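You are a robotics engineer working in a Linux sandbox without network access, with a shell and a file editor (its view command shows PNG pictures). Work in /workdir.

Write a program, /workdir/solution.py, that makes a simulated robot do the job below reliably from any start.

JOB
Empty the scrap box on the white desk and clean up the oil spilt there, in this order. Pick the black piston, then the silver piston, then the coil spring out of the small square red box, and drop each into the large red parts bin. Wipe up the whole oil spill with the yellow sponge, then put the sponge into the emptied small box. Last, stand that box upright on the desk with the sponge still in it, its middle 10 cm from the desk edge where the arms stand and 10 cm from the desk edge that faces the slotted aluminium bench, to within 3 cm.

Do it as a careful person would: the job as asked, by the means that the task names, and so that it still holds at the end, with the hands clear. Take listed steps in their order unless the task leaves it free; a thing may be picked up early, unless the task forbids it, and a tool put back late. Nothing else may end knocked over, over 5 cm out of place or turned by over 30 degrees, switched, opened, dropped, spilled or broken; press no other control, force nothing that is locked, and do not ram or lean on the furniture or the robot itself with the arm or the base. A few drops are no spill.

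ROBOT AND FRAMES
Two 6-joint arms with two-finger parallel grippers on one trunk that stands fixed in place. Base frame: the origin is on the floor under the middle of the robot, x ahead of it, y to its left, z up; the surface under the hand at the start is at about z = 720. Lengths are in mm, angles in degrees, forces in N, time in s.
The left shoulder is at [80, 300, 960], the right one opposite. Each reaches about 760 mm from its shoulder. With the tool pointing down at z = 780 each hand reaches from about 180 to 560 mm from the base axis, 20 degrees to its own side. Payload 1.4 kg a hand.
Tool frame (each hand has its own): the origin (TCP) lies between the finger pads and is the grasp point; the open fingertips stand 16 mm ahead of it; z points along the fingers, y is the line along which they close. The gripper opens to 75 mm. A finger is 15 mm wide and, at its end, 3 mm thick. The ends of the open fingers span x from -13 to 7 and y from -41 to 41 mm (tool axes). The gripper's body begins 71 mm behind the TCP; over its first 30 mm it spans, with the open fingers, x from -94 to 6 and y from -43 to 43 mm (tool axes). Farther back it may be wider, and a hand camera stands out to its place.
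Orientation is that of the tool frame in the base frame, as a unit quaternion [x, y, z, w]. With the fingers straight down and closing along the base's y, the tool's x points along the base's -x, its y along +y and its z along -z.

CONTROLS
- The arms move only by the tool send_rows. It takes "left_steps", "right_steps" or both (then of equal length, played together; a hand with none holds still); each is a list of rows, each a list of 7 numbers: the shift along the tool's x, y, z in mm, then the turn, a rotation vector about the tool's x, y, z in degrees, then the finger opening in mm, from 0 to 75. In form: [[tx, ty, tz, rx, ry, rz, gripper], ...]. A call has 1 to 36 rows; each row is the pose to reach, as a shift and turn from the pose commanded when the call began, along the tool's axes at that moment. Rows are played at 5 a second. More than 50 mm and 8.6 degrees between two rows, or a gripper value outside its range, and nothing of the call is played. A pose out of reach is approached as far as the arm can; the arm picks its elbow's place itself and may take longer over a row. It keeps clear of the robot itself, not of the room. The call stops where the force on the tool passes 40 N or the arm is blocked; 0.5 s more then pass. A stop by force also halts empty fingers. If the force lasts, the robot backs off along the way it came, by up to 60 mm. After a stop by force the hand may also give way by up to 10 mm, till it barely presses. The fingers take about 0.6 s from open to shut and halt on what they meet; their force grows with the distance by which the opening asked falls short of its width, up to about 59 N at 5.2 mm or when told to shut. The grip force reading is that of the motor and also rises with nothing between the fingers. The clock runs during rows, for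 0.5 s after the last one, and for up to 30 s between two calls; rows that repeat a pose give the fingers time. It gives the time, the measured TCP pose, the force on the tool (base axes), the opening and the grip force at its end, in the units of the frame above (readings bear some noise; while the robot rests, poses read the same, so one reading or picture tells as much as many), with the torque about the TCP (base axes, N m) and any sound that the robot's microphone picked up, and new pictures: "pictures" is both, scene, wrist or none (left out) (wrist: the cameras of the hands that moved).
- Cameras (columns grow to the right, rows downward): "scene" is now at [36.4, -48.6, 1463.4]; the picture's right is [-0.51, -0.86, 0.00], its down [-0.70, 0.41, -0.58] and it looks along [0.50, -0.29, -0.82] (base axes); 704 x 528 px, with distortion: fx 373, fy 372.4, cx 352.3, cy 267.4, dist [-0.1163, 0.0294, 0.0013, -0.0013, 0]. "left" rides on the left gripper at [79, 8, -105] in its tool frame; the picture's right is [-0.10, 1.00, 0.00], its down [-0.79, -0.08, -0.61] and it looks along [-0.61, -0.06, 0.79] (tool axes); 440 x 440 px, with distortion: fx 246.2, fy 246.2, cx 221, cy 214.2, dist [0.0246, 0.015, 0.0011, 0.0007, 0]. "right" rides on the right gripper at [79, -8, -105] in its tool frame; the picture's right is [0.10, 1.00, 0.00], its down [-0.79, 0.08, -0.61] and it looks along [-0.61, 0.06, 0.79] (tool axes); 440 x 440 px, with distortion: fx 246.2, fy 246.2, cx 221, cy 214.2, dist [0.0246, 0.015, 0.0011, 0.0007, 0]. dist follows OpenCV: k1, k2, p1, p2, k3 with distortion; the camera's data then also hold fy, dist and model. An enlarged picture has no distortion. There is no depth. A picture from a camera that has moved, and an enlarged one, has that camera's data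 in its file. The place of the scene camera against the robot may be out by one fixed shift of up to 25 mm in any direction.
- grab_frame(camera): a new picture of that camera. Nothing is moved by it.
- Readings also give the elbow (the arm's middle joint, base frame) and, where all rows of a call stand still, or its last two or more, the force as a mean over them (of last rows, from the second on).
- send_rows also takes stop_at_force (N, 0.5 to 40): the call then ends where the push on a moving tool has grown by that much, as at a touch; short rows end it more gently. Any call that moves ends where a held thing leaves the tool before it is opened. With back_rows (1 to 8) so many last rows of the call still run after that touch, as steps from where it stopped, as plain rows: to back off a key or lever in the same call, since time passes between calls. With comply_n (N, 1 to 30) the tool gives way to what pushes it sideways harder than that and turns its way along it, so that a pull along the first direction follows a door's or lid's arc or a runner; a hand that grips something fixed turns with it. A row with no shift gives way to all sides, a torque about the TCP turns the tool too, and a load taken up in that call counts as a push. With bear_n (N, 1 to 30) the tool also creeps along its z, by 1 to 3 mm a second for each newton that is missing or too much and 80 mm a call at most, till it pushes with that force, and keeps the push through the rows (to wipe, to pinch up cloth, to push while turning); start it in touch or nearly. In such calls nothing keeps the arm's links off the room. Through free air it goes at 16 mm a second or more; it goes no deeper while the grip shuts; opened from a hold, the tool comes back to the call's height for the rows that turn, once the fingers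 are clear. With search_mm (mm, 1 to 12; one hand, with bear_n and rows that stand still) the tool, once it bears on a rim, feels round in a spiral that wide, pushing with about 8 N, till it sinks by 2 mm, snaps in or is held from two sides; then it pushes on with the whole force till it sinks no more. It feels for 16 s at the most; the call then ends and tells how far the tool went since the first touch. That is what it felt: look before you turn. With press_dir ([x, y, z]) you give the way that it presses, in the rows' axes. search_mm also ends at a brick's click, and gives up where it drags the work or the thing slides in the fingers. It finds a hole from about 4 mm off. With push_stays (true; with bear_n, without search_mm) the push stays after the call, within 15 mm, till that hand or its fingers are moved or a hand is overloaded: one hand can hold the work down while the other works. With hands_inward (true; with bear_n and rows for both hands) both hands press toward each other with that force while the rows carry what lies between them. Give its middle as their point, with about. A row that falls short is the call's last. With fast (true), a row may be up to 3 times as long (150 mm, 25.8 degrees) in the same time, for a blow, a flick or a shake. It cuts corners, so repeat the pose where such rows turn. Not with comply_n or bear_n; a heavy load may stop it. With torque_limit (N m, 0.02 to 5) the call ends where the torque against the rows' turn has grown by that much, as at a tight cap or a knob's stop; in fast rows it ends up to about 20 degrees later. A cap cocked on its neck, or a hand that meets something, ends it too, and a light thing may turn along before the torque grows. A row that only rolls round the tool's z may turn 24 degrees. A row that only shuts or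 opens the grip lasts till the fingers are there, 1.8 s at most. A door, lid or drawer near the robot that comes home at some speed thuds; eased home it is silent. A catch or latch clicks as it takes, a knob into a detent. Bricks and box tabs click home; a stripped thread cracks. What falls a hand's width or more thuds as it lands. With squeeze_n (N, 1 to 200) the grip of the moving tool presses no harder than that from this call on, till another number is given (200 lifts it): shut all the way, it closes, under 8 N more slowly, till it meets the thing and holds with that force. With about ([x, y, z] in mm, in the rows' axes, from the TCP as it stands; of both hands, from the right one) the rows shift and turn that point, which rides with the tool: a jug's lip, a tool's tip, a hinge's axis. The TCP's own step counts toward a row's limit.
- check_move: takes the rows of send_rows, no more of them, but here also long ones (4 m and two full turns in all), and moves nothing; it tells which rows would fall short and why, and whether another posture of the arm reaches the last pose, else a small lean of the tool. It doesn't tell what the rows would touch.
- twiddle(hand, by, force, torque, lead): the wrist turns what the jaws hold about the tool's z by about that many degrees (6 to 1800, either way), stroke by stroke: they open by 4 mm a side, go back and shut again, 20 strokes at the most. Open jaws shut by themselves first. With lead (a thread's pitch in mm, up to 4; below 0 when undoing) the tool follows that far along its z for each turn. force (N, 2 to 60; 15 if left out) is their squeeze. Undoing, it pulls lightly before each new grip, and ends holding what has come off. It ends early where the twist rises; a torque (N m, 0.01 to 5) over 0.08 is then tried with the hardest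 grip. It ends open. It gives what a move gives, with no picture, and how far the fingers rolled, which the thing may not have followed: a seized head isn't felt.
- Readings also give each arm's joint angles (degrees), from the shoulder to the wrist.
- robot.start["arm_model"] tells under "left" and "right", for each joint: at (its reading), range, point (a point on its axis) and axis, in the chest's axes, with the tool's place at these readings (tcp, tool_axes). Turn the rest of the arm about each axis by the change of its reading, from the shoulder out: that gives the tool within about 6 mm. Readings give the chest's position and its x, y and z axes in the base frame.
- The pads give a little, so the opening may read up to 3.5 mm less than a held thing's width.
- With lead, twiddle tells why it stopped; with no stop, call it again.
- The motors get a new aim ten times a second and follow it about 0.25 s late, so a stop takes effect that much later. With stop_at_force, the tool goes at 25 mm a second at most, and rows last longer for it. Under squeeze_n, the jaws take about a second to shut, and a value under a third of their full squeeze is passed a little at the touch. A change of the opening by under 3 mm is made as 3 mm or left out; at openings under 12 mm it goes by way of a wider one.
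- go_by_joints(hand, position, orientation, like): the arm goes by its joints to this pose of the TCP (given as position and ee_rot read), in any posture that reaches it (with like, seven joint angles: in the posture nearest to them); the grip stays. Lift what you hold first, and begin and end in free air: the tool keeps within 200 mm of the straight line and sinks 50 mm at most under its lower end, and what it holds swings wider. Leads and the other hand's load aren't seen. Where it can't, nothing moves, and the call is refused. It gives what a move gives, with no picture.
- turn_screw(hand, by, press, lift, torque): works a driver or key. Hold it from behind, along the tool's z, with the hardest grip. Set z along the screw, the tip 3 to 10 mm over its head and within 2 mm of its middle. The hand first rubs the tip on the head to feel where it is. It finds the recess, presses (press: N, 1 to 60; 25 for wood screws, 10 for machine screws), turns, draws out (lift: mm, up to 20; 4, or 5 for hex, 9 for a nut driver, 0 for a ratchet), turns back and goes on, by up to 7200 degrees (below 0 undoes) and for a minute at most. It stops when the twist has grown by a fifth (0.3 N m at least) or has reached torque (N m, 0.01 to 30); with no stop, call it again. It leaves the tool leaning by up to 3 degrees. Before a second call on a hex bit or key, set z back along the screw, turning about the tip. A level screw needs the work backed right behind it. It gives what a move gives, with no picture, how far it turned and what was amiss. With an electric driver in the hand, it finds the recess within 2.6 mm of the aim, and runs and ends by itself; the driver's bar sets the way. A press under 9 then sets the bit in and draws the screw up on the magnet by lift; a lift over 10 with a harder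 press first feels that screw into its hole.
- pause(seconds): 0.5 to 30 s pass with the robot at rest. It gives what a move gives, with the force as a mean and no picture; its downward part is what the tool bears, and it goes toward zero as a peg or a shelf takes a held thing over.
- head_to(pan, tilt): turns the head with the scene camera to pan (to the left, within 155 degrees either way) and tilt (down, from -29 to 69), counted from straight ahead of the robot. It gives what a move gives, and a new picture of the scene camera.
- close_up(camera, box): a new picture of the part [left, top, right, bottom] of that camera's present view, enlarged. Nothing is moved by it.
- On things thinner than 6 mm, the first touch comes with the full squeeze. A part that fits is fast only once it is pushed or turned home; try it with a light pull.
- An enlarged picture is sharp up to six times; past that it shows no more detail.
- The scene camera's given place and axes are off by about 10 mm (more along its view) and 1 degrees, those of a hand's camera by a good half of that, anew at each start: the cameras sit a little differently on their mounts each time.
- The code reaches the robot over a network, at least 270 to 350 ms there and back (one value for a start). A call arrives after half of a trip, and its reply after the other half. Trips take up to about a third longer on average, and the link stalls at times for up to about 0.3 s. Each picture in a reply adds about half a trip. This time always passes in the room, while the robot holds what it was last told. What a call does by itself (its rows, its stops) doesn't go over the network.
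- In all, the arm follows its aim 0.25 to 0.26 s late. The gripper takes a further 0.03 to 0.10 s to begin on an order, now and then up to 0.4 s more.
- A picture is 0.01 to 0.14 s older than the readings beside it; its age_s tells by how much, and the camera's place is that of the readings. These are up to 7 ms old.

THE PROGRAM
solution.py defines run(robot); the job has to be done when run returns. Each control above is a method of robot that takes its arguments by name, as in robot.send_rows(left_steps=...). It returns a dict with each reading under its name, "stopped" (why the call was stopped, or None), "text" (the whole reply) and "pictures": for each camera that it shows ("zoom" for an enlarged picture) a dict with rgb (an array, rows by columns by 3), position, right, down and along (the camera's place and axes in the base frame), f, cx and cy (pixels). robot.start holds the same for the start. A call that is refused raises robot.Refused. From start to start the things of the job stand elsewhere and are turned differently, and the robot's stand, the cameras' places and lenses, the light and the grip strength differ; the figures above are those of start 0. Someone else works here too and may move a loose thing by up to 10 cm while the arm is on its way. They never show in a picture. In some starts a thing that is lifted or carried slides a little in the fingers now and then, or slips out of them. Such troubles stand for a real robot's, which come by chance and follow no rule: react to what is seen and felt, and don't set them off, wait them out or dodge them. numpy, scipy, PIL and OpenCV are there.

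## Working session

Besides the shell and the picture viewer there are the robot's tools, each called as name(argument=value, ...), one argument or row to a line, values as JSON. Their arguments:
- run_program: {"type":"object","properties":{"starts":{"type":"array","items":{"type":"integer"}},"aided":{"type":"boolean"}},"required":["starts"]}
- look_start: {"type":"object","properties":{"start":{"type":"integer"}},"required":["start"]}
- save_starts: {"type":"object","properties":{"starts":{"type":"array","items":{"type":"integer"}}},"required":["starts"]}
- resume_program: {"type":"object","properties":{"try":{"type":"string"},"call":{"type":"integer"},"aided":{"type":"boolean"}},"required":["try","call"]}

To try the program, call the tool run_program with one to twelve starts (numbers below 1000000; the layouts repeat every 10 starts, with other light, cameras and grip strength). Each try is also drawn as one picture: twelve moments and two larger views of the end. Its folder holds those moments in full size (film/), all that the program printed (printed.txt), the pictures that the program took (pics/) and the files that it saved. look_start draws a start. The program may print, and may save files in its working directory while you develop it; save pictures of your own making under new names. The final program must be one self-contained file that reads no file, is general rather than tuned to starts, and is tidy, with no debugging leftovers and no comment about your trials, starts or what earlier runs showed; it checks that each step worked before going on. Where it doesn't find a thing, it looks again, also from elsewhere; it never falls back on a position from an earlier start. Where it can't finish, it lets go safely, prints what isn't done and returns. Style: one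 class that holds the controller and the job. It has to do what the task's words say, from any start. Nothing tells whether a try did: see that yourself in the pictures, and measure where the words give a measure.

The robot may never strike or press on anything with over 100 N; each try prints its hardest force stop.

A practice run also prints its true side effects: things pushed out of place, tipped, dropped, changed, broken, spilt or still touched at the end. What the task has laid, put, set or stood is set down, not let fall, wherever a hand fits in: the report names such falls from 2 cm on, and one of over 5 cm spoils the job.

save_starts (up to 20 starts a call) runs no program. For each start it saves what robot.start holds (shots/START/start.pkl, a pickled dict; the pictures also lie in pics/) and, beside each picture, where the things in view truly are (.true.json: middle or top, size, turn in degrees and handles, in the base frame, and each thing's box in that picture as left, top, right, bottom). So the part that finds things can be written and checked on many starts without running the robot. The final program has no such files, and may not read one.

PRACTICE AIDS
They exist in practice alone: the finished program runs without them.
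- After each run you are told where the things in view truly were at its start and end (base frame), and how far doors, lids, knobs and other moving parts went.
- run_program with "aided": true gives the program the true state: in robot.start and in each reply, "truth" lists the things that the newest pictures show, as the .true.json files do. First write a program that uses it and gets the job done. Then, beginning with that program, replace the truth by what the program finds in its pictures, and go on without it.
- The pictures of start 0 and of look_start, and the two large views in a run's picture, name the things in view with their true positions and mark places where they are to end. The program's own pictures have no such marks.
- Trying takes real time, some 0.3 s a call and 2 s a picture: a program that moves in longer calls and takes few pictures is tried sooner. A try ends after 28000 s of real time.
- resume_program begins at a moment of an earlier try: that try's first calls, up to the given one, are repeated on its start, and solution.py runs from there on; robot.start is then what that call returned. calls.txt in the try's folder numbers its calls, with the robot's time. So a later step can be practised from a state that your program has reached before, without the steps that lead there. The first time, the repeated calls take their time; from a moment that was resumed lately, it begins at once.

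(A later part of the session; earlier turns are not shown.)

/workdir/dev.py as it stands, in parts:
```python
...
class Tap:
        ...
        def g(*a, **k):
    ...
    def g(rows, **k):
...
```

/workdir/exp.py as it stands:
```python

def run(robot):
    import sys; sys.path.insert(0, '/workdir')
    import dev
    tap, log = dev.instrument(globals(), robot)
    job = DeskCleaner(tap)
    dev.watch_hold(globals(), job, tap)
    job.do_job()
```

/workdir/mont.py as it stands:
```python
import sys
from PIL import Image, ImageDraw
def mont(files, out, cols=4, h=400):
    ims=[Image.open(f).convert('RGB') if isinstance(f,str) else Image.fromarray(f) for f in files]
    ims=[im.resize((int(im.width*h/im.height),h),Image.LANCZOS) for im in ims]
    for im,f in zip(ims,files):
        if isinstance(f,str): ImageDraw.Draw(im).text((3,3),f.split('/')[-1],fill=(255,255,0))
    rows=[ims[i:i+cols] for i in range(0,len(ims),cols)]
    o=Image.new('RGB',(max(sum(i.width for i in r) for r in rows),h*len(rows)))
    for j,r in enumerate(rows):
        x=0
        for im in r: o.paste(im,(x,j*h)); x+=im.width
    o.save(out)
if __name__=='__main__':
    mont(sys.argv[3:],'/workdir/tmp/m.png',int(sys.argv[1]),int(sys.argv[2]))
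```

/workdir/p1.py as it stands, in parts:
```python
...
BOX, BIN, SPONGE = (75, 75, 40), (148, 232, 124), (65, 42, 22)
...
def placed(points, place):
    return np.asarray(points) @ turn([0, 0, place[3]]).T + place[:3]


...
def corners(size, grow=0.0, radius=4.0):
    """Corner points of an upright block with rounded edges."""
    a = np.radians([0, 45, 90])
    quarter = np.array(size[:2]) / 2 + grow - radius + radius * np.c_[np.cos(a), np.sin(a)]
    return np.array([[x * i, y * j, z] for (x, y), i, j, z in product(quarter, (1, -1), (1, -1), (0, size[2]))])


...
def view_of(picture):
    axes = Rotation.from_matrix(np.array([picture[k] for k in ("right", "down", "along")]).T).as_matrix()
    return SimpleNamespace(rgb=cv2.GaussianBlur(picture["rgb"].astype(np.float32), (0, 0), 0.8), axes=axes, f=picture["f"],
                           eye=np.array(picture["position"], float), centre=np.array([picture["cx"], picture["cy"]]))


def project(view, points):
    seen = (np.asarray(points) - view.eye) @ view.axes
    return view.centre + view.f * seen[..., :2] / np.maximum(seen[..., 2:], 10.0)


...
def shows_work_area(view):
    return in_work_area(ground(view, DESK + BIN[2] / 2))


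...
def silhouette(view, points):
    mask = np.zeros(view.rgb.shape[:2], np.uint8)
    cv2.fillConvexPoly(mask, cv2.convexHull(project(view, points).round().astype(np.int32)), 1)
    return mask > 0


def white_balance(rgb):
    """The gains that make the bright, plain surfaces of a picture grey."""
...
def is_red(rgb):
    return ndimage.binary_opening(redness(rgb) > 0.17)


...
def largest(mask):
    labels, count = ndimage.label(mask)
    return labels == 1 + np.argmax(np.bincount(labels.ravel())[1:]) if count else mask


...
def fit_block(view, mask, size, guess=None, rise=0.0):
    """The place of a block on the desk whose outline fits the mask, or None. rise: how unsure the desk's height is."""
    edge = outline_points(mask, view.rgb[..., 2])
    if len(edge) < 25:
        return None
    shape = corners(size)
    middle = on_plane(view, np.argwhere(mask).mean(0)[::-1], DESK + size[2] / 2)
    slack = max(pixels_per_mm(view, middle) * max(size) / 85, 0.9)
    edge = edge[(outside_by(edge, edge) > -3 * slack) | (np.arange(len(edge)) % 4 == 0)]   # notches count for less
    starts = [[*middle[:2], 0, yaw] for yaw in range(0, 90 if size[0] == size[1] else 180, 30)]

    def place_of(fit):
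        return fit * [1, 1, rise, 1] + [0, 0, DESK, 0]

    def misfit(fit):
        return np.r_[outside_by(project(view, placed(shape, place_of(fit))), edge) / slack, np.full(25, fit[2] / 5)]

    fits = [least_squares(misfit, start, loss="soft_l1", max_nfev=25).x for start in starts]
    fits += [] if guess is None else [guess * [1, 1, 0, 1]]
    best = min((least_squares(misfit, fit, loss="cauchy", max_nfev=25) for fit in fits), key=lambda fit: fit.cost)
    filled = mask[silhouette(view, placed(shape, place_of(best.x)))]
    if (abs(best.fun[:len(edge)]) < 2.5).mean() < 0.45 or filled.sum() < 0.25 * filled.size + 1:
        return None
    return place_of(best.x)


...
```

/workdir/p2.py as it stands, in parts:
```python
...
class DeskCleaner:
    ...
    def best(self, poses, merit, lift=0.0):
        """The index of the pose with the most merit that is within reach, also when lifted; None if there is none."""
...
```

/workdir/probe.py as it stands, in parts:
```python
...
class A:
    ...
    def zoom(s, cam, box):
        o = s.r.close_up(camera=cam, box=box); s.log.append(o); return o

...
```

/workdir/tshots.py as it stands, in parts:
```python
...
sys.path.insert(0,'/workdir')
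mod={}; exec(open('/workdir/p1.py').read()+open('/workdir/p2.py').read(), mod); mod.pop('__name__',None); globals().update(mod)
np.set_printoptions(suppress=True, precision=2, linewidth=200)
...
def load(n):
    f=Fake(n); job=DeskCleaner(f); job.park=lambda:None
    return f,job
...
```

run_program(
  starts=[100,101,102,103,104,105,106,107,108,109],
)

```text
start 100: the program ran to its end; ended at 355 s after 144 calls; force stops 0; side effects: none; picture: runs/018_start100/film.png
truly, at the start (base frame, mm): large piston middle [439.0, -233.0, 735.0], turned 163.0 degrees; parts bin middle [630.0, -119.0, 784.0], turned 93.0 degrees; small piston middle [398.0, -256.0, 735.0], turned 163.0 degrees; coil spring middle [429.0, -265.0, 732.0], turned 163.0 degrees; sponge middle [320.0, -170.0, 731.0]; reject box middle [419.0, -244.0, 740.0], turned 163.0 degrees; white desk top [520.0, -150.0, 720.0], turned 180.0 degrees; wide-bore barrel middle [436.0, 614.0, 816.0], turned 42.0 degrees; cap pusher middle [655.0, 417.0, 840.0], slid to 0.0 (shut 0.0, open 74.0); barrel tray middle [380.0, 670.0, 805.0], turned 180.0 degrees
truly, at the end (base frame, mm): parts bin middle [631.0, -119.0, 784.0], turned 93.0 degrees; small piston middle [633.0, -123.0, 732.0], turned 89.0 degrees; coil spring middle [649.0, -78.0, 735.0], turned 163.0 degrees; sponge middle [359.0, -70.0, 735.0]; reject box middle [361.0, -70.0, 740.0], turned 142.0 degrees; white desk top [520.0, -150.0, 720.0], turned 180.0 degrees; space bar middle [551.0, -520.0, 744.0], slid to -0.0 (shut 0.0, open 2.0); sticky note middle [475.0, -659.0, 744.0], turned -89.0 degrees; laptop middle [569.0, -545.0, 736.0], turned -93.0 degrees; wide-bore barrel middle [436.0, 614.0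, 816.0], turned 42.0 degrees; escape key middle [654.0, -404.0, 744.0], slid to -0.0 (shut 0.0, open 2.0); cap pusher middle [655.0, 417.0, 840.0], slid to 0.0 (shut 0.0, open 74.0); enter key middle [584.0, -650.0, 744.0], slid to -0.0 (shut 0.0, open 2.0); barrel tray middle [380.0, 670.0, 805.0], turned 180.0 degrees
truly, parts that move: cap pusher slides from 0 (shut) to 74 (open) mm: 0 at the start, 0 to 0 on the way, 0 at the end; space bar slides from 0 (shut) to 2 (open) mm: -0 at the start, -0 to -0 on the way, -0 at the end; escape key slides from 0 (shut) to 2 (open) mm: -0 at the start, -0 to -0 on the way, -0 at the end; enter key slides from 0 (shut) to 2 (open) mm: -0 at the start, -0 to -0 on the way, -0 at the end; laptop lid turns from 0 (shut) to 130 (open) degrees: 112 at the start, 112 to 112 on the way, 112 at the end
The job is done.

start 101: the program ran to its end; ended at 346 s after 139 calls; force stops 0; side effects: none; picture: runs/018_start101/film.png
truly, at the start (base frame, mm): large piston middle [332.0, -252.0, 735.0], turned 78.0 degrees; parts bin middle [645.0, -135.0, 782.0], turned 74.0 degrees; small piston middle [307.0, -213.0, 735.0], turned 77.0 degrees; coil spring middle [300.0, -245.0, 732.0], turned 78.0 degrees; sponge middle [320.0, -120.0, 731.0]; reject box middle [320.0, -233.0, 740.0], turned 78.0 degrees; white desk top [520.0, -100.0, 720.0], turned -180.0 degrees; space bar middle [551.0, -470.0, 744.0], slid to -0.0 (shut 0.0, open 2.0); escape key middle [654.0, -353.0, 744.0], slid to -0.0 (shut 0.0, open 2.0); hex bolt middle [620.0, -154.0, 728.0], turned 83.0 degrees; laptop middle [569.0, -495.0, 736.0], turned -93.0 degrees; hex bolt middle [661.0, -166.0, 728.0], turned -51.0 degrees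; network cable middle [536.0, -28.0, 727.0]; sticky note middle [476.0, -609.0, 744.0], turned -89.0 degrees; hex bolt middle [674.0, -117.0, 728.0], turned 16.0 degrees; hex bolt middle [700.0, -177.0, 728.0], turned 175.0 degrees
truly, at the end (base frame, mm): large piston middle [734.0, -177.0, 731.0], turned 76.0 degrees; parts bin middle [645.0, -135.0, 782.0], turned 74.0 degrees; small piston middle [757.0, -119.0, 730.0], turned 157.0 degrees; coil spring middle [737.0, -157.0, 732.0], turned 131.0 degrees; sponge middle [357.0, -14.0, 735.0]; reject box middle [358.0, -13.0, 740.0], turned 72.0 degrees; white desk top [520.0, -100.0, 720.0], turned -180.0 degrees; sticky note middle [476.0, -609.0, 744.0], turned -89.0 degrees; space bar middle [551.0, -470.0, 744.0], slid to -0.0 (shut 0.0, open 2.0); laptop middle [569.0, -495.0, 736.0], turned -93.0 degrees; network cable middle [536.0, -28.0, 727.0]; small piston middle [788.0, 292.0, 828.0], turned -180.0 degrees; large piston middle [788.0, 318.0, 828.0], turned -180.0 degrees; enter key middle [585.0, -599.0, 744.0], slid to -0.0 (shut 0.0, open 2.0); escape key middle [654.0, -353.0, 744.0], slid to -0.0 (shut 0.0, open 2.0); small piston middle [814.0, 292.0, 828.0], turned -180.0 degrees
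truly, parts that move: space bar slides from 0 (shut) to 2 (open) mm: -0 at the start, -0 to -0 on the way, -0 at the end; escape key slides from 0 (shut) to 2 (open) mm: -0 at the start, -0 to -0 on the way, -0 at the end; enter key slides from 0 (shut) to 2 (open) mm: -0 at the start, -0 to -0 on the way, -0 at the end; laptop lid turns from 0 (shut) to 130 (open) degrees: 112 at the start, 112 to 112 on the way, 112 at the end
The job is done.

start 102: the program ran to its end; ended at 478 s after 197 calls; force stops 0; side effects: none; picture: runs/018_start102/film.png
truly, at the start (base frame, mm): large piston middle [436.0, -215.0, 735.0], turned -144.0 degrees; parts bin middle [640.0, -61.0, 783.0], turned 22.0 degrees; small piston middle [429.0, -261.0, 735.0], turned -144.0 degrees; coil spring middle [456.0, -241.0, 732.0], turned -144.0 degrees; sponge middle [370.0, -170.0, 731.0]; reject box middle [433.0, -237.0, 740.0], turned -144.0 degrees; white desk top [570.0, -150.0, 720.0], turned -180.0 degrees; space bar middle [601.0, -520.0, 744.0], slid to -0.0 (shut 0.0, open 2.0); network cable middle [587.0, -77.0, 727.0]; escape key middle [704.0, -403.0, 744.0], slid to -0.0 (shut 0.0, open 2.0); laptop middle [619.0, -545.0, 736.0], turned -93.0 degrees; hex bolt middle [687.0, -112.0, 729.0], turned -169.0 degrees; barrel tray middle [430.0, 670.0, 805.0], turned -180.0 degrees; hex bolt middle [672.0, -73.0, 729.0], turned -35.0 degrees; hex bolt middle [655.0, -33.0, 729.0], turned 99.0 degrees; sticky note middle [526.0, -659.0, 744.0], turned -89.0 degrees
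truly, at the end (base frame, mm): parts bin middle [640.0, -61.0, 783.0], turned 22.0 degrees; small piston middle [674.0, -93.0, 731.0], turned 123.0 degrees; sponge middle [409.0, -69.0, 735.0]; reject box middle [410.0, -67.0, 740.0], turned -144.0 degrees; white desk top [570.0, -150.0, 720.0], turned -180.0 degrees; space bar middle [601.0, -520.0, 744.0], slid to -0.0 (shut 0.0, open 2.0); sticky note middle [526.0, -659.0, 744.0], turned -89.0 degrees; hex bolt middle [639.0, 5.0, 728.0], turned -128.0 degrees; laptop middle [619.0, -545.0, 736.0], turned -93.0 degrees; large piston middle [838.0, 268.0, 828.0], turned -180.0 degrees; small piston middle [838.0, 242.0, 828.0], turned -180.0 degrees; network cable middle [587.0, -77.0, 727.0]
truly, parts that move: space bar slides from 0 (shut) to 2 (open) mm: -0 at the start, -0 to -0 on the way, -0 at the end; escape key slides from 0 (shut) to 2 (open) mm: -0 at the start, -0 to -0 on the way, -0 at the end; laptop lid turns from 0 (shut) to 130 (open) degrees: 112 at the start, 112 to 112 on the way, 112 at the end; enter key slides from 0 (shut) to 2 (open) mm: -0 at the start, -0 to -0 on the way, -0 at the end
The job is done.

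start 103: the program ran to its end; ended at 378 s after 159 calls; force stops 0; side effects: none; picture: runs/018_start103/film.png
truly, at the start (base frame, mm): large piston middle [509.0, -269.0, 735.0], turned -102.0 degrees; parts bin middle [762.0, -130.0, 782.0], turned 13.0 degrees; small piston middle [534.0, -308.0, 735.0], turned -102.0 degrees; coil spring middle [541.0, -276.0, 732.0], turned -102.0 degrees; sponge middle [420.0, -220.0, 731.0]; reject box middle [521.0, -288.0, 740.0], turned -102.0 degrees; white desk top [620.0, -200.0, 720.0], turned 180.0 degrees; wide-bore barrel middle [424.0, 564.0, 816.0], turned 116.0 degrees; narrow-bore barrel middle [480.0, 564.0, 816.0], turned 79.0 degrees; wide-bore barrel middle [424.0, 620.0, 816.0], turned 5.0 degrees; wide-bore barrel middle [536.0, 564.0, 816.0], turned 42.0 degrees; narrow-bore barrel middle [480.0, 620.0, 816.0], turned -32.0 degrees; barrel tray middle [480.0, 620.0, 805.0], turned 180.0 degrees
truly, at the end (base frame, mm): parts bin middle [762.0, -130.0, 782.0], turned 13.0 degrees; sponge middle [465.0, -120.0, 735.0]; reject box middle [465.0, -122.0, 740.0], turned -97.0 degrees; white desk top [620.0, -200.0, 720.0], turned 180.0 degrees; wide-bore barrel middle [424.0, 564.0, 816.0], turned 116.0 degrees; narrow-bore barrel middle [480.0, 564.0, 816.0], turned 79.0 degrees; wide-bore barrel middle [424.0, 620.0, 816.0], turned 5.0 degrees; wide-bore barrel middle [536.0, 564.0, 816.0], turned 42.0 degrees; narrow-bore barrel middle [480.0, 620.0, 816.0], turned -32.0 degrees; barrel tray middle [480.0, 620.0, 805.0], turned 180.0 degrees; space bar middle [651.0, -570.0, 744.0], slid to -0.0 (shut 0.0, open 2.0)
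truly, parts that move: space bar slides from 0 (shut) to 2 (open) mm: -0 at the start, -0 to -0 on the way, -0 at the end; escape key slides from 0 (shut) to 2 (open) mm: -0 at the start, -0 to -0 on the way, -0 at the end; enter key slides from 0 (shut) to 2 (open) mm: -0 at the start, -0 to -0 on the way, -0 at the end
The job is done.

start 104: the program ran to its end; ended at 503 s after 168 calls; force stops 0; side effects: none; picture: runs/018_start104/film.png
truly, at the start (base frame, mm): large piston middle [348.0, -223.0, 735.0], turned -173.0 degrees; parts bin middle [622.0, -133.0, 784.0], turned -141.0 degrees; small piston middle [319.0, -260.0, 735.0], turned -173.0 degrees; coil spring middle [352.0, -256.0, 732.0], turned -173.0 degrees; sponge middle [320.0, -170.0, 731.0]; reject box middle [334.0, -241.0, 740.0], turned -173.0 degrees; white desk top [520.0, -150.0, 720.0], turned -180.0 degrees; wide-bore barrel middle [436.0, 614.0, 816.0], turned 42.0 degrees; cap pusher middle [655.0, 417.0, 840.0], slid to 0.0 (shut 0.0, open 74.0); space bar middle [551.0, -520.0, 744.0], slid to -0.0 (shut 0.0, open 2.0); barrel tray middle [380.0, 670.0, 805.0], turned -180.0 degrees
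truly, at the end (base frame, mm): large piston middle [667.0, -106.0, 737.0], turned -65.0 degrees; parts bin middle [622.0, -133.0, 784.0], turned -141.0 degrees; small piston middle [667.0, -136.0, 732.0], turned 59.0 degrees; sponge middle [359.0, -384.0, 731.0]; reject box middle [341.0, -243.0, 740.0], turned -171.0 degrees; white desk top [520.0, -150.0, 720.0], turned -180.0 degrees; space bar middle [551.0, -520.0, 744.0], slid to -0.0 (shut 0.0, open 2.0); sticky note middle [476.0, -659.0, 744.0], turned -89.0 degrees; laptop middle [569.0, -545.0, 736.0], turned -93.0 degrees; wide-bore barrel middle [324.0, 614.0, 816.0], turned 116.0 degrees; narrow-bore barrel middle [380.0, 614.0, 816.0], turned 79.0 degrees; wide-bore barrel middle [436.0, 614.0, 816.0], turned 42.0 degrees; escape key middle [654.0, -403.0, 744.0], slid to -0.0 (shut 0.0, open 2.0); cap pusher middle [655.0, 417.0, 840.0], slid to 0.0 (shut 0.0, open 74.0); enter key middle [585.0, -649.0, 744.0], slid to -0.0 (shut 0.0, open 2.0); barrel tray middle [380.0, 670.0, 805.0], turned -180.0 degrees
truly, parts that move: cap pusher slides from 0 (shut) to 74 (open) mm: 0 at the start, 0 to 0 on the way, 0 at the end; space bar slides from 0 (shut) to 2 (open) mm: -0 at the start, -0 to -0 on the way, -0 at the end; escape key slides from 0 (shut) to 2 (open) mm: -0 at the start, -0 to -0 on the way, -0 at the end; enter key slides from 0 (shut) to 2 (open) mm: -0 at the start, -0 to -0 on the way, -0 at the end; laptop lid turns from 0 (shut) to 130 (open) degrees: 112 at the start, 112 to 112 on the way, 112 at the end
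Stopped, as some oil doesn't come off. Not done: wipe up the oil; put the sponge into the small box; stand the small box at the desk's corner.

start 105: the program ran to its end; ended at 431 s after 172 calls; force stops 0; side effects: none; picture: runs/018_start105/film.png
truly, at the start (base frame, mm): large piston middle [484.0, -317.0, 735.0], turned 98.0 degrees; parts bin middle [757.0, -109.0, 782.0], turned 166.0 degrees; small piston middle [447.0, -288.0, 735.0], turned 98.0 degrees; sponge middle [420.0, -220.0, 731.0]; reject box middle [466.0, -303.0, 740.0], turned 98.0 degrees; white desk top [620.0, -200.0, 720.0], turned -180.0 degrees; barrel tray middle [480.0, 620.0, 805.0], turned -180.0 degrees; cap pusher middle [755.0, 367.0, 840.0], slid to 0.0 (shut 0.0, open 74.0); sticky note middle [576.0, -709.0, 744.0], turned -89.0 degrees
truly, at the end (base frame, mm): parts bin middle [757.0, -109.0, 782.0], turned 166.0 degrees; sponge middle [456.0, -120.0, 735.0]; reject box middle [456.0, -118.0, 740.0], turned 101.0 degrees; white desk top [620.0, -200.0, 720.0], turned -180.0 degrees; narrow-bore barrel middle [480.0, 564.0, 816.0], turned 79.0 degrees; wide-bore barrel middle [536.0, 564.0, 816.0], turned 42.0 degrees; barrel tray middle [480.0, 620.0, 805.0], turned -180.0 degrees; cap pusher middle [755.0, 367.0, 840.0], slid to 0.0 (shut 0.0, open 74.0); space bar middle [651.0, -570.0, 744.0], slid to -0.0 (shut 0.0, open 2.0)
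truly, parts that move: cap pusher slides from 0 (shut) to 74 (open) mm: 0 at the start, 0 to 0 on the way, 0 at the end; space bar slides from 0 (shut) to 2 (open) mm: -0 at the start, -0 to -0 on the way, -0 at the end; escape key slides from 0 (shut) to 2 (open) mm: -0 at the start, -0 to -0 on the way, -0 at the end; enter key slides from 0 (shut) to 2 (open) mm: -0 at the start, -0 to -0 on the way, -0 at the end
The job is done.

start 106: the program ran to its end; ended at 343 s after 144 calls; force stops 0; side effects: none; picture: runs/018_start106/film.png
truly, at the start (base frame, mm): large piston middle [488.0, -324.0, 735.0], turned 127.0 degrees; parts bin middle [693.0, -255.0, 782.0], turned 1.0 degrees; coil spring middle [462.0, -344.0, 732.0], turned 126.0 degrees; sponge middle [370.0, -220.0, 731.0]; reject box middle [466.0, -321.0, 740.0], turned 127.0 degrees; white desk top [570.0, -200.0, 720.0], turned -180.0 degrees; wide-bore barrel middle [374.0, 564.0, 816.0], turned 116.0 degrees; narrow-bore barrel middle [430.0, 564.0, 816.0], turned 79.0 degrees; wide-bore barrel middle [486.0, 564.0, 816.0], turned 42.0 degrees; cap pusher middle [705.0, 367.0, 840.0], slid to 0.0 (shut 0.0, open 74.0); narrow-bore barrel middle [430.0, 620.0, 816.0], turned -32.0 degrees; barrel tray middle [430.0, 620.0, 805.0], turned -180.0 degrees; wide-bore barrel middle [486.0, 620.0, 816.0], turned -69.0 degrees; sticky note middle [526.0, -709.0, 744.0], turned -89.0 degrees; wide-bore barrel middle [486.0, 676.0, 816.0], turned -180.0 degrees; space bar middle [601.0, -570.0, 744.0], slid to -0.0 (shut 0.0, open 2.0)
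truly, at the end (base frame, mm): parts bin middle [693.0, -255.0, 782.0], turned 1.0 degrees; sponge middle [412.0, -115.0, 735.0]; reject box middle [406.0, -106.0, 740.0], turned 119.0 degrees; white desk top [570.0, -200.0, 720.0], turned -180.0 degrees; narrow-bore barrel middle [430.0, 564.0, 816.0], turned 79.0 degrees; wide-bore barrel middle [486.0, 564.0, 816.0], turned 42.0 degrees; cap pusher middle [705.0, 367.0, 840.0], slid to 0.0 (shut 0.0, open 74.0); barrel tray middle [430.0, 620.0, 805.0], turned -180.0 degrees; space bar middle [601.0, -570.0, 744.0], slid to -0.0 (shut 0.0, open 2.0); sticky note middle [526.0, -709.0, 744.0], turned -89.0 degrees; laptop middle [619.0, -595.0, 736.0], turned -93.0 degrees
truly, parts that move: cap pusher slides from 0 (shut) to 74 (open) mm: 0 at the start, 0 to 0 on the way, 0 at the end; space bar slides from 0 (shut) to 2 (open) mm: -0 at the start, -0 to -0 on the way, -0 at the end; escape key slides from 0 (shut) to 2 (open) mm: -0 at the start, -0 to -0 on the way, -0 at the end; laptop lid turns from 0 (shut) to 130 (open) degrees: 112 at the start, 112 to 112 on the way, 112 at the end; enter key slides from 0 (shut) to 2 (open) mm: -0 at the start, -0 to -0 on the way, -0 at the end
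The job is done.

start 107: the program ran to its end; ended at 355 s after 146 calls; force stops 0; side effects: none; picture: runs/018_start107/film.png
truly, at the start (base frame, mm): large piston middle [326.0, -243.0, 735.0], turned 74.0 degrees; parts bin middle [654.0, -112.0, 782.0], turned -8.0 degrees; small piston middle [303.0, -202.0, 735.0], turned 74.0 degrees; coil spring middle [294.0, -234.0, 732.0], turned 74.0 degrees; sponge middle [320.0, -120.0, 731.0]; reject box middle [315.0, -223.0, 740.0], turned 74.0 degrees; white desk top [520.0, -100.0, 720.0], turned -180.0 degrees; space bar middle [551.0, -470.0, 744.0], slid to -0.0 (shut 0.0, open 2.0); escape key middle [654.0, -353.0, 744.0], slid to -0.0 (shut 0.0, open 2.0); laptop middle [569.0, -495.0, 736.0], turned -93.0 degrees; hex bolt middle [669.0, -180.0, 728.0], turned 160.0 degrees; network cable middle [536.0, -28.0, 727.0]; sticky note middle [476.0, -609.0, 744.0], turned -89.0 degrees; enter key middle [585.0, -599.0, 744.0], slid to -0.0 (shut 0.0, open 2.0); small piston middle [788.0, 292.0, 828.0], turned -180.0 degrees; large piston middle [788.0, 318.0, 828.0], turned -180.0 degrees
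truly, at the end (base frame, mm): parts bin middle [654.0, -112.0, 782.0], turned -8.0 degrees; sponge middle [363.0, -16.0, 735.0]; reject box middle [362.0, -17.0, 740.0], turned 75.0 degrees; white desk top [520.0, -100.0, 720.0], turned -180.0 degrees; space bar middle [551.0, -470.0, 744.0], slid to -0.0 (shut 0.0, open 2.0); sticky note middle [476.0, -609.0, 744.0], turned -89.0 degrees; laptop middle [569.0, -495.0, 736.0], turned -93.0 degrees; network cable middle [536.0, -28.0, 727.0]; small piston middle [788.0, 292.0, 828.0], turned -180.0 degrees; large piston middle [788.0, 318.0, 828.0], turned -180.0 degrees; enter key middle [585.0, -599.0, 744.0], slid to -0.0 (shut 0.0, open 2.0); escape key middle [654.0, -353.0, 744.0], slid to -0.0 (shut 0.0, open 2.0); small piston middle [814.0, 292.0, 828.0], turned -180.0 degrees; large piston middle [814.0, 318.0, 828.0], turned -180.0 degrees; small piston middle [840.0, 292.0, 828.0], turned -180.0 degrees
truly, parts that move: space bar slides from 0 (shut) to 2 (open) mm: -0 at the start, -0 to -0 on the way, -0 at the end; escape key slides from 0 (shut) to 2 (open) mm: -0 at the start, -0 to -0 on the way, -0 at the end; enter key slides from 0 (shut) to 2 (open) mm: -0 at the start, -0 to -0 on the way, -0 at the end; laptop lid turns from 0 (shut) to 130 (open) degrees: 112 at the start, 112 to 112 on the way, 112 at the end
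The job is done.

start 108: the program ran to its end; ended at 14 s after 9 calls; force stops 0; side effects: none; picture: runs/018_start108/film.png
truly, at the start (base frame, mm): large piston middle [445.0, -304.0, 735.0], turned 81.0 degrees; parts bin middle [743.0, -130.0, 782.0], turned 147.0 degrees; small piston middle [418.0, -266.0, 735.0], turned 81.0 degrees; coil spring middle [413.0, -299.0, 732.0], turned 81.0 degrees; sponge middle [420.0, -170.0, 731.0]; reject box middle [432.0, -286.0, 740.0], turned 81.0 degrees; white desk top [620.0, -150.0, 720.0], turned -180.0 degrees; narrow-bore barrel middle [480.0, 614.0, 816.0], turned 79.0 degrees; wide-bore barrel middle [536.0, 614.0, 816.0], turned 42.0 degrees; space bar middle [651.0, -520.0, 744.0], slid to -0.0 (shut 0.0, open 2.0); network cable middle [636.0, -78.0, 727.0]; cap pusher middle [755.0, 417.0, 840.0], slid to 0.0 (shut 0.0, open 74.0); barrel tray middle [480.0, 670.0, 805.0], turned -180.0 degrees; escape key middle [754.0, -403.0, 744.0], slid to -0.0 (shut 0.0, open 2.0); laptop middle [669.0, -545.0, 736.0], turned -93.0 degrees; sticky note middle [576.0, -659.0, 744.0], turned -89.0 degrees
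truly, at the end (base frame, mm): large piston middle [445.0, -304.0, 735.0], turned 81.0 degrees; parts bin middle [743.0, -130.0, 782.0], turned 147.0 degrees; small piston middle [418.0, -266.0, 735.0], turned 81.0 degrees; coil spring middle [413.0, -299.0, 732.0], turned 81.0 degrees; sponge middle [420.0, -170.0, 731.0]; reject box middle [432.0, -286.0, 740.0], turned 81.0 degrees; white desk top [620.0, -150.0, 720.0], turned -180.0 degrees; cap pusher middle [755.0, 417.0, 840.0], slid to 0.0 (shut 0.0, open 74.0); space bar middle [651.0, -520.0, 744.0], slid to -0.0 (shut 0.0, open 2.0); sticky note middle [576.0, -659.0, 744.0], turned -89.0 degrees
truly, parts that move: space bar slides from 0 (shut) to 2 (open) mm: -0 at the start, -0 to -0 on the way, -0 at the end; cap pusher slides from 0 (shut) to 74 (open) mm: 0 at the start, 0 to 0 on the way, 0 at the end; escape key slides from 0 (shut) to 2 (open) mm: -0 at the start, -0 to -0 on the way, -0 at the end
Stopped, as the parts bin and the small box are not both in sight. Not done: look over the desk; drop the black piston into the parts bin; drop the silver piston into the parts bin; drop the coil spring into the parts bin; wipe up the oil; put the sponge into the small box; stand the small box at the desk's corner.

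start 109: the program ran to its end; ended at 394 s after 165 calls; force stops 0; side effects: none; picture: runs/018_start109/film.png
truly, at the start (base frame, mm): large piston middle [310.0, -360.0, 735.0], turned -41.0 degrees; parts bin middle [635.0, -175.0, 782.0], turned 139.0 degrees; small piston middle [357.0, -358.0, 735.0], turned -42.0 degrees; coil spring middle [332.0, -336.0, 732.0], turned -41.0 degrees; sponge middle [320.0, -220.0, 731.0]; reject box middle [333.0, -359.0, 740.0], turned -41.0 degrees; white desk top [520.0, -200.0, 720.0], turned -180.0 degrees; cap pusher middle [655.0, 367.0, 840.0], slid to 0.0 (shut 0.0, open 74.0); network cable middle [536.0, -128.0, 727.0]; hex bolt middle [614.0, -238.0, 728.0], turned -78.0 degrees; hex bolt middle [641.0, -206.0, 728.0], turned 148.0 degrees; barrel tray middle [380.0, 620.0, 805.0], turned -180.0 degrees; hex bolt middle [669.0, -174.0, 728.0], turned 14.0 degrees; space bar middle [551.0, -570.0, 744.0], slid to -0.0 (shut 0.0, open 2.0); hex bolt middle [696.0, -143.0, 728.0], turned -120.0 degrees; laptop middle [569.0, -595.0, 736.0], turned -93.0 degrees
truly, at the end (base frame, mm): large piston middle [706.0, -183.0, 735.0], turned -30.0 degrees; parts bin middle [635.0, -175.0, 782.0], turned 139.0 degrees; small piston middle [612.0, -218.0, 730.0], turned -82.0 degrees; coil spring middle [636.0, -244.0, 732.0], turned -20.0 degrees; sponge middle [354.0, -112.0, 735.0]; reject box middle [353.0, -114.0, 740.0], turned -42.0 degrees; white desk top [520.0, -200.0, 720.0], turned -180.0 degrees; cap pusher middle [655.0, 367.0, 840.0], slid to 0.0 (shut 0.0, open 74.0); barrel tray middle [380.0, 620.0, 805.0], turned -180.0 degrees; space bar middle [551.0, -570.0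, 744.0], slid to -0.0 (shut 0.0, open 2.0); laptop middle [569.0, -595.0, 736.0], turned -93.0 degrees; large piston middle [788.0, 218.0, 828.0], turned -180.0 degrees; sticky note middle [476.0, -709.0, 744.0], turned -89.0 degrees; small piston middle [788.0, 192.0, 828.0], turned -180.0 degrees; escape key middle [654.0, -453.0, 744.0], slid to -0.0 (shut 0.0, open 2.0); hex bolt middle [607.0, -242.0, 728.0], turned -61.0 degrees
truly, parts that move: cap pusher slides from 0 (shut) to 74 (open) mm: 0 at the start, 0 to 0 on the way, 0 at the end; space bar slides from 0 (shut) to 2 (open) mm: -0 at the start, -0 to -0 on the way, -0 at the end; escape key slides from 0 (shut) to 2 (open) mm: -0 at the start, -0 to -0 on the way, -0 at the end; enter key slides from 0 (shut) to 2 (open) mm: -0 at the start, -0 to -0 on the way, -0 at the end
The job is done.
```

```bash
cd /workdir; cat runs/018_start108/calls.txt | cut -c1-200; ls runs/018_start108/pics; cat runs/018_start108/pics/$(ls runs/018_start108/pics | grep zoom.*json | head -1) | tr -d '\n ' | cut -c1-600; echo; ls runs/018_start104/pics | grep png | tail -32 | tr '\n' ' '
```

```text
1 2.4 s send_rows
2 6.0 s send_rows
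3 7.5 s head_to
4 8.0 s close_up
5 8.8 s close_up
6 10.8 s head_to
7 11.3 s close_up
8 13.4 s head_to
9 13.9 s close_up
000_left.json
000_left.png
000_right.json
000_right.png
000_scene.json
000_scene.png
004_scene.json
004_scene.png
005_zoom.json
005_zoom.png
006_zoom.json
006_zoom.png
007_scene.json
007_scene.png
008_zoom.json
008_zoom.png
009_scene.json
009_scene.png
010_zoom.json
010_zoom.png
{"position":[40.2,-31.4,1459.5],"right":[-0.3422,-0.9396,0.0],"down":[-0.7886,0.2872,-0.5438],"along":[0.5109,-0.1861,-0.8392],"f":513.8,"cx":325.0,"cy":227.3,"age_s":0.024}

080_zoom.png 082_zoom.png 086_zoom.png 089_zoom.png 093_zoom.png 097_zoom.png 100_zoom.png 106_zoom.png 108_zoom.png 111_zoom.png 112_zoom.png 115_zoom.png 117_zoom.png 122_zoom.png 142_zoom.png 143_zoom.png 149_zoom.png 150_zoom.png 156_zoom.png 157_zoom.png 163_zoom.png 164_zoom.png 170_zoom.png 171_zoom.png 177_zoom.png 178_zoom.png 184_zoom.png 185_zoom.png 191_zoom.png 192_zoom.png 198_zoom.png 199_zoom.png 
```

```bash
cd /workdir && python3 mont.py 3 390 runs/018_start108/pics/005_zoom.png runs/018_start108/pics/008_zoom.png runs/018_start104/pics/{111,112,143,199}_zoom.png
```

```text
(no output)
```

View /workdir/tmp/m.png

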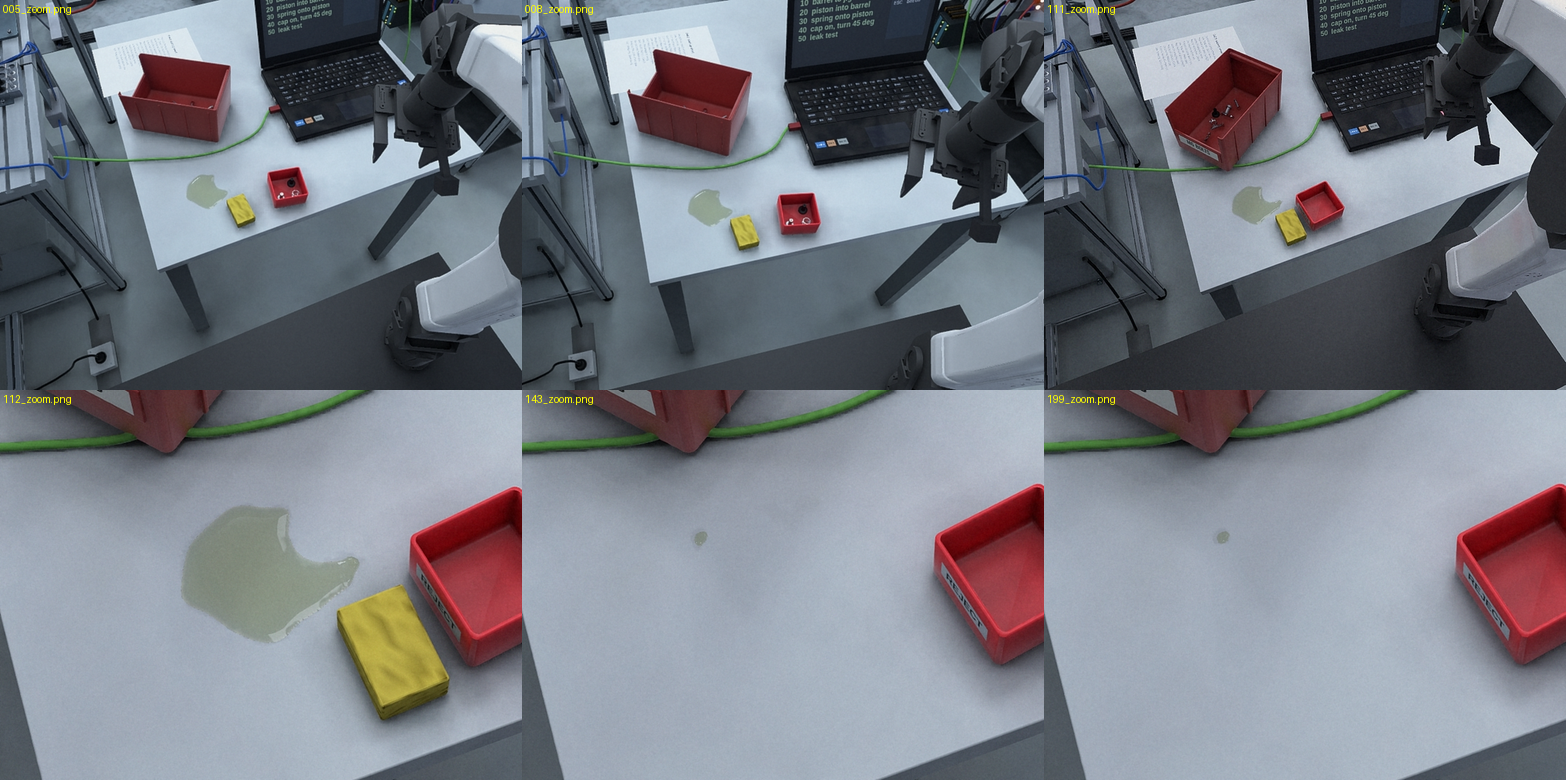

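```bash
cd /workdir && cat >> dev.py <<'EOF'

def picture(path):
    import json, cv2
    return {**json.load(open(path[:-4] + '.json')), 'rgb': cv2.imread(path)[..., ::-1]}
EOF
cat > tmp/t5.py <<'EOF'
import sys; sys.path.insert(0,'/workdir')
import dev, glob, mont
src=open('/workdir/p1.py').read().replace("    if (abs(best.fun[:len(edge)])","    global INFO; INFO=(edge,place_of(best.x),(abs(best.fun[:len(edge)]) < 2.5),filled.mean(),slack)\n    if (abs(best.fun[:len(edge)])")
exec(src); np.set_printoptions(suppress=True,precision=1)
ims=[]
for r in sorted(glob.glob('/workdir/runs/01[0378]_*')):
    p=sorted(glob.glob(r+'/pics/*zoom.png'))[0]
    v=view_of(dev.picture(p)); g=white_balance(v.rgb); v.rgb=np.minimum(v.rgb*g,255*g.min())
    red=is_red(v.rgb)&shows_work_area(v); fit_block(v,largest(red),BIN); a=INFO
    fit_block(v,largest(red&~silhouette(v,placed(corners(BIN,6),a[1]))),BOX); b=INFO
    print(r[-12:],'%.2f %.2f %.1f | %.2f %.2f'%(a[2].mean(),a[3],a[4],b[2].mean(),b[3]))
    if r.endswith(('108','88')):
        im=cv2.resize(v.rgb.astype('u1'),None,fx=3,fy=3)
        for e,pl,ok,sz in ((*a[:3],BIN),(*b[:3],BOX)):
            cv2.polylines(im,[cv2.convexHull((3*project(v,placed(corners(sz),pl))+1).astype('i4'))],True,(0,255,255),1)
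            for q,o in zip(e,ok): cv2.circle(im,tuple((3*q+1).astype(int)),1,(0,255,0) if o else (0,0,255),-1)
        ims.append(im[150:900,400:1350])
mont.mont(ims,'/workdir/tmp/m.png',2,600)
EOF
python3 tmp/t5.py | paste - - ; cat p1.py p2.py exp.py > solution.py
```

```text
s/010_start1 0.92 0.82 1.6 | 0.79 0.85	/010_start10 0.90 0.83 1.6 | 1.00 0.93
/010_start11 0.93 0.85 1.6 | 1.00 0.90	/010_start12 0.94 0.91 1.6 | 1.00 0.86
/010_start13 0.86 0.88 1.4 | 1.00 0.84	/010_start14 0.92 0.90 1.6 | 0.74 0.82
/010_start17 0.92 0.92 1.6 | 0.81 0.87	s/010_start6 0.77 0.87 1.5 | 1.00 0.91
s/010_start8 0.80 0.82 1.5 | 0.86 0.89	s/010_start9 0.82 0.84 1.5 | 1.00 0.91
/013_start11 0.93 0.85 1.6 | 1.00 0.90	/013_start20 0.72 0.79 1.6 | 1.00 0.90
/017_start20 0.74 0.80 1.6 | 1.00 0.89	/017_start36 0.82 0.90 1.5 | 1.00 0.91
/017_start41 0.87 0.77 1.6 | 0.66 0.84	/017_start43 0.85 0.91 1.5 | 1.00 0.86
/017_start55 0.96 0.96 1.4 | 1.00 0.94	/017_start88 0.88 0.88 1.5 | 1.00 0.91
018_start100 0.85 0.81 1.6 | 1.00 0.90	018_start101 0.92 0.83 1.6 | 0.98 0.88
018_start102 0.93 0.88 1.6 | 0.90 0.82	018_start103 0.84 0.87 1.5 | 1.00 0.84
018_start104 0.89 0.95 1.5 | 0.99 0.85	018_start105 0.98 0.95 1.5 | 1.00 0.93
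018_start106 0.74 0.86 1.5 | 0.96 0.90	018_start107 0.98 0.96 1.5 | 0.99 0.92
018_start108 0.42 0.78 1.5 | 0.69 0.84	018_start109 0.84 0.85 1.6 | 1.00 0.91
```

View /workdir/tmp/m.png

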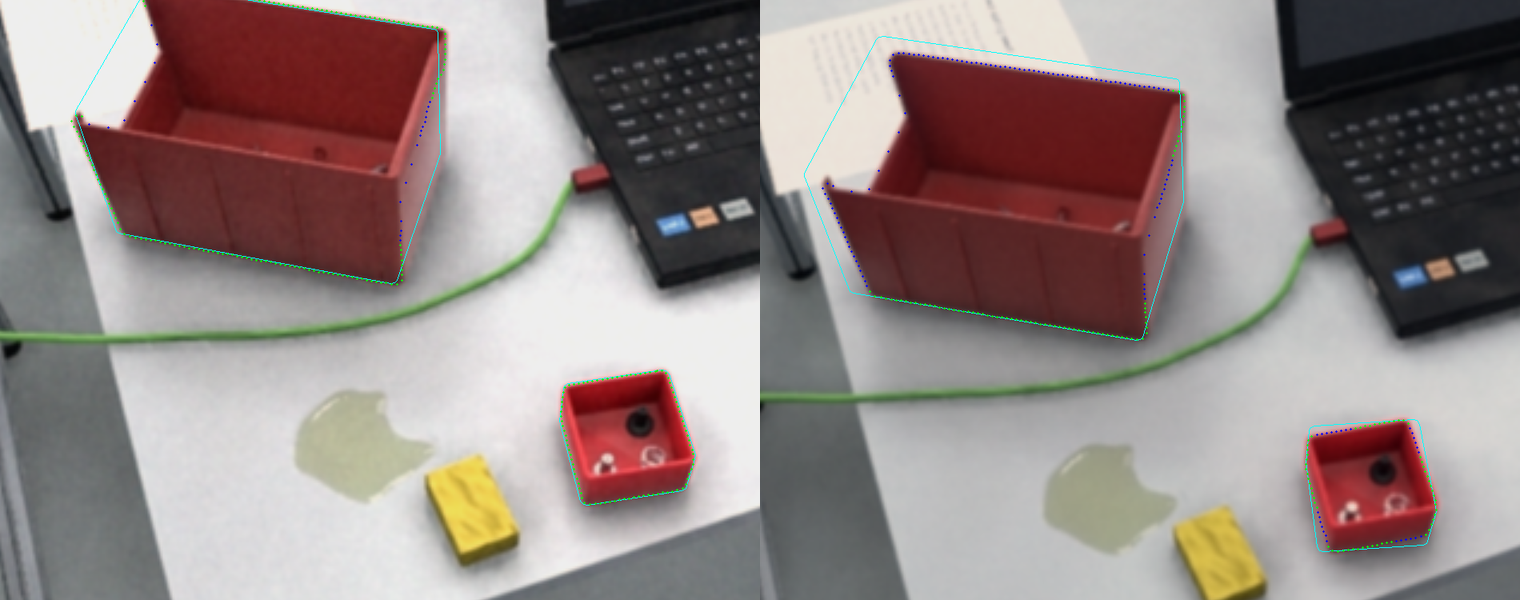

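run_program(
  starts=[104,102],
  aided=true,
)

```text
start 104: the program ran to its end; ended at 572 s after 191 calls; force stops 0; side effects: none; picture: runs/019_start104/film.png
truly, at the start (base frame, mm): large piston middle [348.0, -223.0, 735.0], turned -173.0 degrees; parts bin middle [622.0, -133.0, 784.0], turned -141.0 degrees; small piston middle [319.0, -260.0, 735.0], turned -173.0 degrees; coil spring middle [352.0, -256.0, 732.0], turned -173.0 degrees; sponge middle [320.0, -170.0, 731.0]; reject box middle [334.0, -241.0, 740.0], turned -173.0 degrees; white desk top [520.0, -150.0, 720.0], turned -180.0 degrees; wide-bore barrel middle [436.0, 614.0, 816.0], turned 42.0 degrees; cap pusher middle [655.0, 417.0, 840.0], slid to 0.0 (shut 0.0, open 74.0); space bar middle [551.0, -520.0, 744.0], slid to -0.0 (shut 0.0, open 2.0); barrel tray middle [380.0, 670.0, 805.0], turned -180.0 degrees
truly, at the end (base frame, mm): large piston middle [707.0, -161.0, 736.0], turned 123.0 degrees; parts bin middle [622.0, -133.0, 784.0], turned -141.0 degrees; small piston middle [617.0, -96.0, 733.0], turned 0.0 degrees; sponge middle [337.0, -378.0, 731.0]; reject box middle [337.0, -243.0, 740.0], turned -172.0 degrees; white desk top [520.0, -150.0, 720.0], turned -180.0 degrees; space bar middle [551.0, -520.0, 744.0], slid to -0.0 (shut 0.0, open 2.0); sticky note middle [476.0, -659.0, 744.0], turned -89.0 degrees; laptop middle [569.0, -545.0, 736.0], turned -93.0 degrees; wide-bore barrel middle [324.0, 614.0, 816.0], turned 116.0 degrees; narrow-bore barrel middle [380.0, 614.0, 816.0], turned 79.0 degrees; wide-bore barrel middle [436.0, 614.0, 816.0], turned 42.0 degrees; escape key middle [654.0, -403.0, 744.0], slid to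 -0.0 (shut 0.0, open 2.0); cap pusher middle [655.0, 417.0, 840.0], slid to 0.0 (shut 0.0, open 74.0); enter key middle [585.0, -649.0, 744.0], slid to -0.0 (shut 0.0, open 2.0); barrel tray middle [380.0, 670.0, 805.0], turned -180.0 degrees
truly, parts that move: cap pusher slides from 0 (shut) to 74 (open) mm: 0 at the start, 0 to 0 on the way, 0 at the end; space bar slides from 0 (shut) to 2 (open) mm: -0 at the start, -0 to -0 on the way, -0 at the end; escape key slides from 0 (shut) to 2 (open) mm: -0 at the start, -0 to -0 on the way, -0 at the end; enter key slides from 0 (shut) to 2 (open) mm: -0 at the start, -0 to -0 on the way, -0 at the end
Stopped, as some oil doesn't come off. Not done: wipe up the oil; put the sponge into the small box; stand the small box at the desk's corner.

start 102: the program ran to its end; ended at 457 s after 182 calls; force stops 0; side effects: none; picture: runs/019_start102/film.png
truly, at the start (base frame, mm): large piston middle [436.0, -215.0, 735.0], turned -144.0 degrees; parts bin middle [640.0, -61.0, 783.0], turned 22.0 degrees; small piston middle [429.0, -261.0, 735.0], turned -144.0 degrees; coil spring middle [456.0, -241.0, 732.0], turned -144.0 degrees; sponge middle [370.0, -170.0, 731.0]; reject box middle [433.0, -237.0, 740.0], turned -144.0 degrees; white desk top [570.0, -150.0, 720.0], turned -180.0 degrees; space bar middle [601.0, -520.0, 744.0], slid to -0.0 (shut 0.0, open 2.0); network cable middle [587.0, -77.0, 727.0]; escape key middle [704.0, -403.0, 744.0], slid to -0.0 (shut 0.0, open 2.0); laptop middle [619.0, -545.0, 736.0], turned -93.0 degrees; hex bolt middle [687.0, -112.0, 729.0], turned -169.0 degrees; barrel tray middle [430.0, 670.0, 805.0], turned -180.0 degrees;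 hex bolt middle [672.0, -73.0, 729.0], turned -35.0 degrees; hex bolt middle [655.0, -33.0, 729.0], turned 99.0 degrees; sticky note middle [526.0, -659.0, 744.0], turned -89.0 degrees
truly, at the end (base frame, mm): parts bin middle [640.0, -61.0, 783.0], turned 22.0 degrees; sponge middle [407.0, -71.0, 735.0]; reject box middle [410.0, -69.0, 740.0], turned -144.0 degrees; white desk top [570.0, -150.0, 720.0], turned -180.0 degrees; space bar middle [601.0, -520.0, 744.0], slid to -0.0 (shut 0.0, open 2.0); sticky note middle [526.0, -659.0, 744.0], turned -89.0 degrees; hex bolt middle [639.0, 5.0, 728.0], turned -128.0 degrees; laptop middle [619.0, -545.0, 736.0], turned -93.0 degrees; large piston middle [838.0, 268.0, 828.0], turned -180.0 degrees; small piston middle [838.0, 242.0, 828.0], turned -180.0 degrees; network cable middle [587.0, -77.0, 727.0]
truly, parts that move: space bar slides from 0 (shut) to 2 (open) mm: -0 at the start, -0 to -0 on the way, -0 at the end; escape key slides from 0 (shut) to 2 (open) mm: -0 at the start, -0 to -0 on the way, -0 at the end; laptop lid turns from 0 (shut) to 130 (open) degrees: 112 at the start, 112 to 112 on the way, 112 at the end; enter key slides from 0 (shut) to 2 (open) mm: -0 at the start, -0 to -0 on the way, -0 at the end
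The job is done.
```

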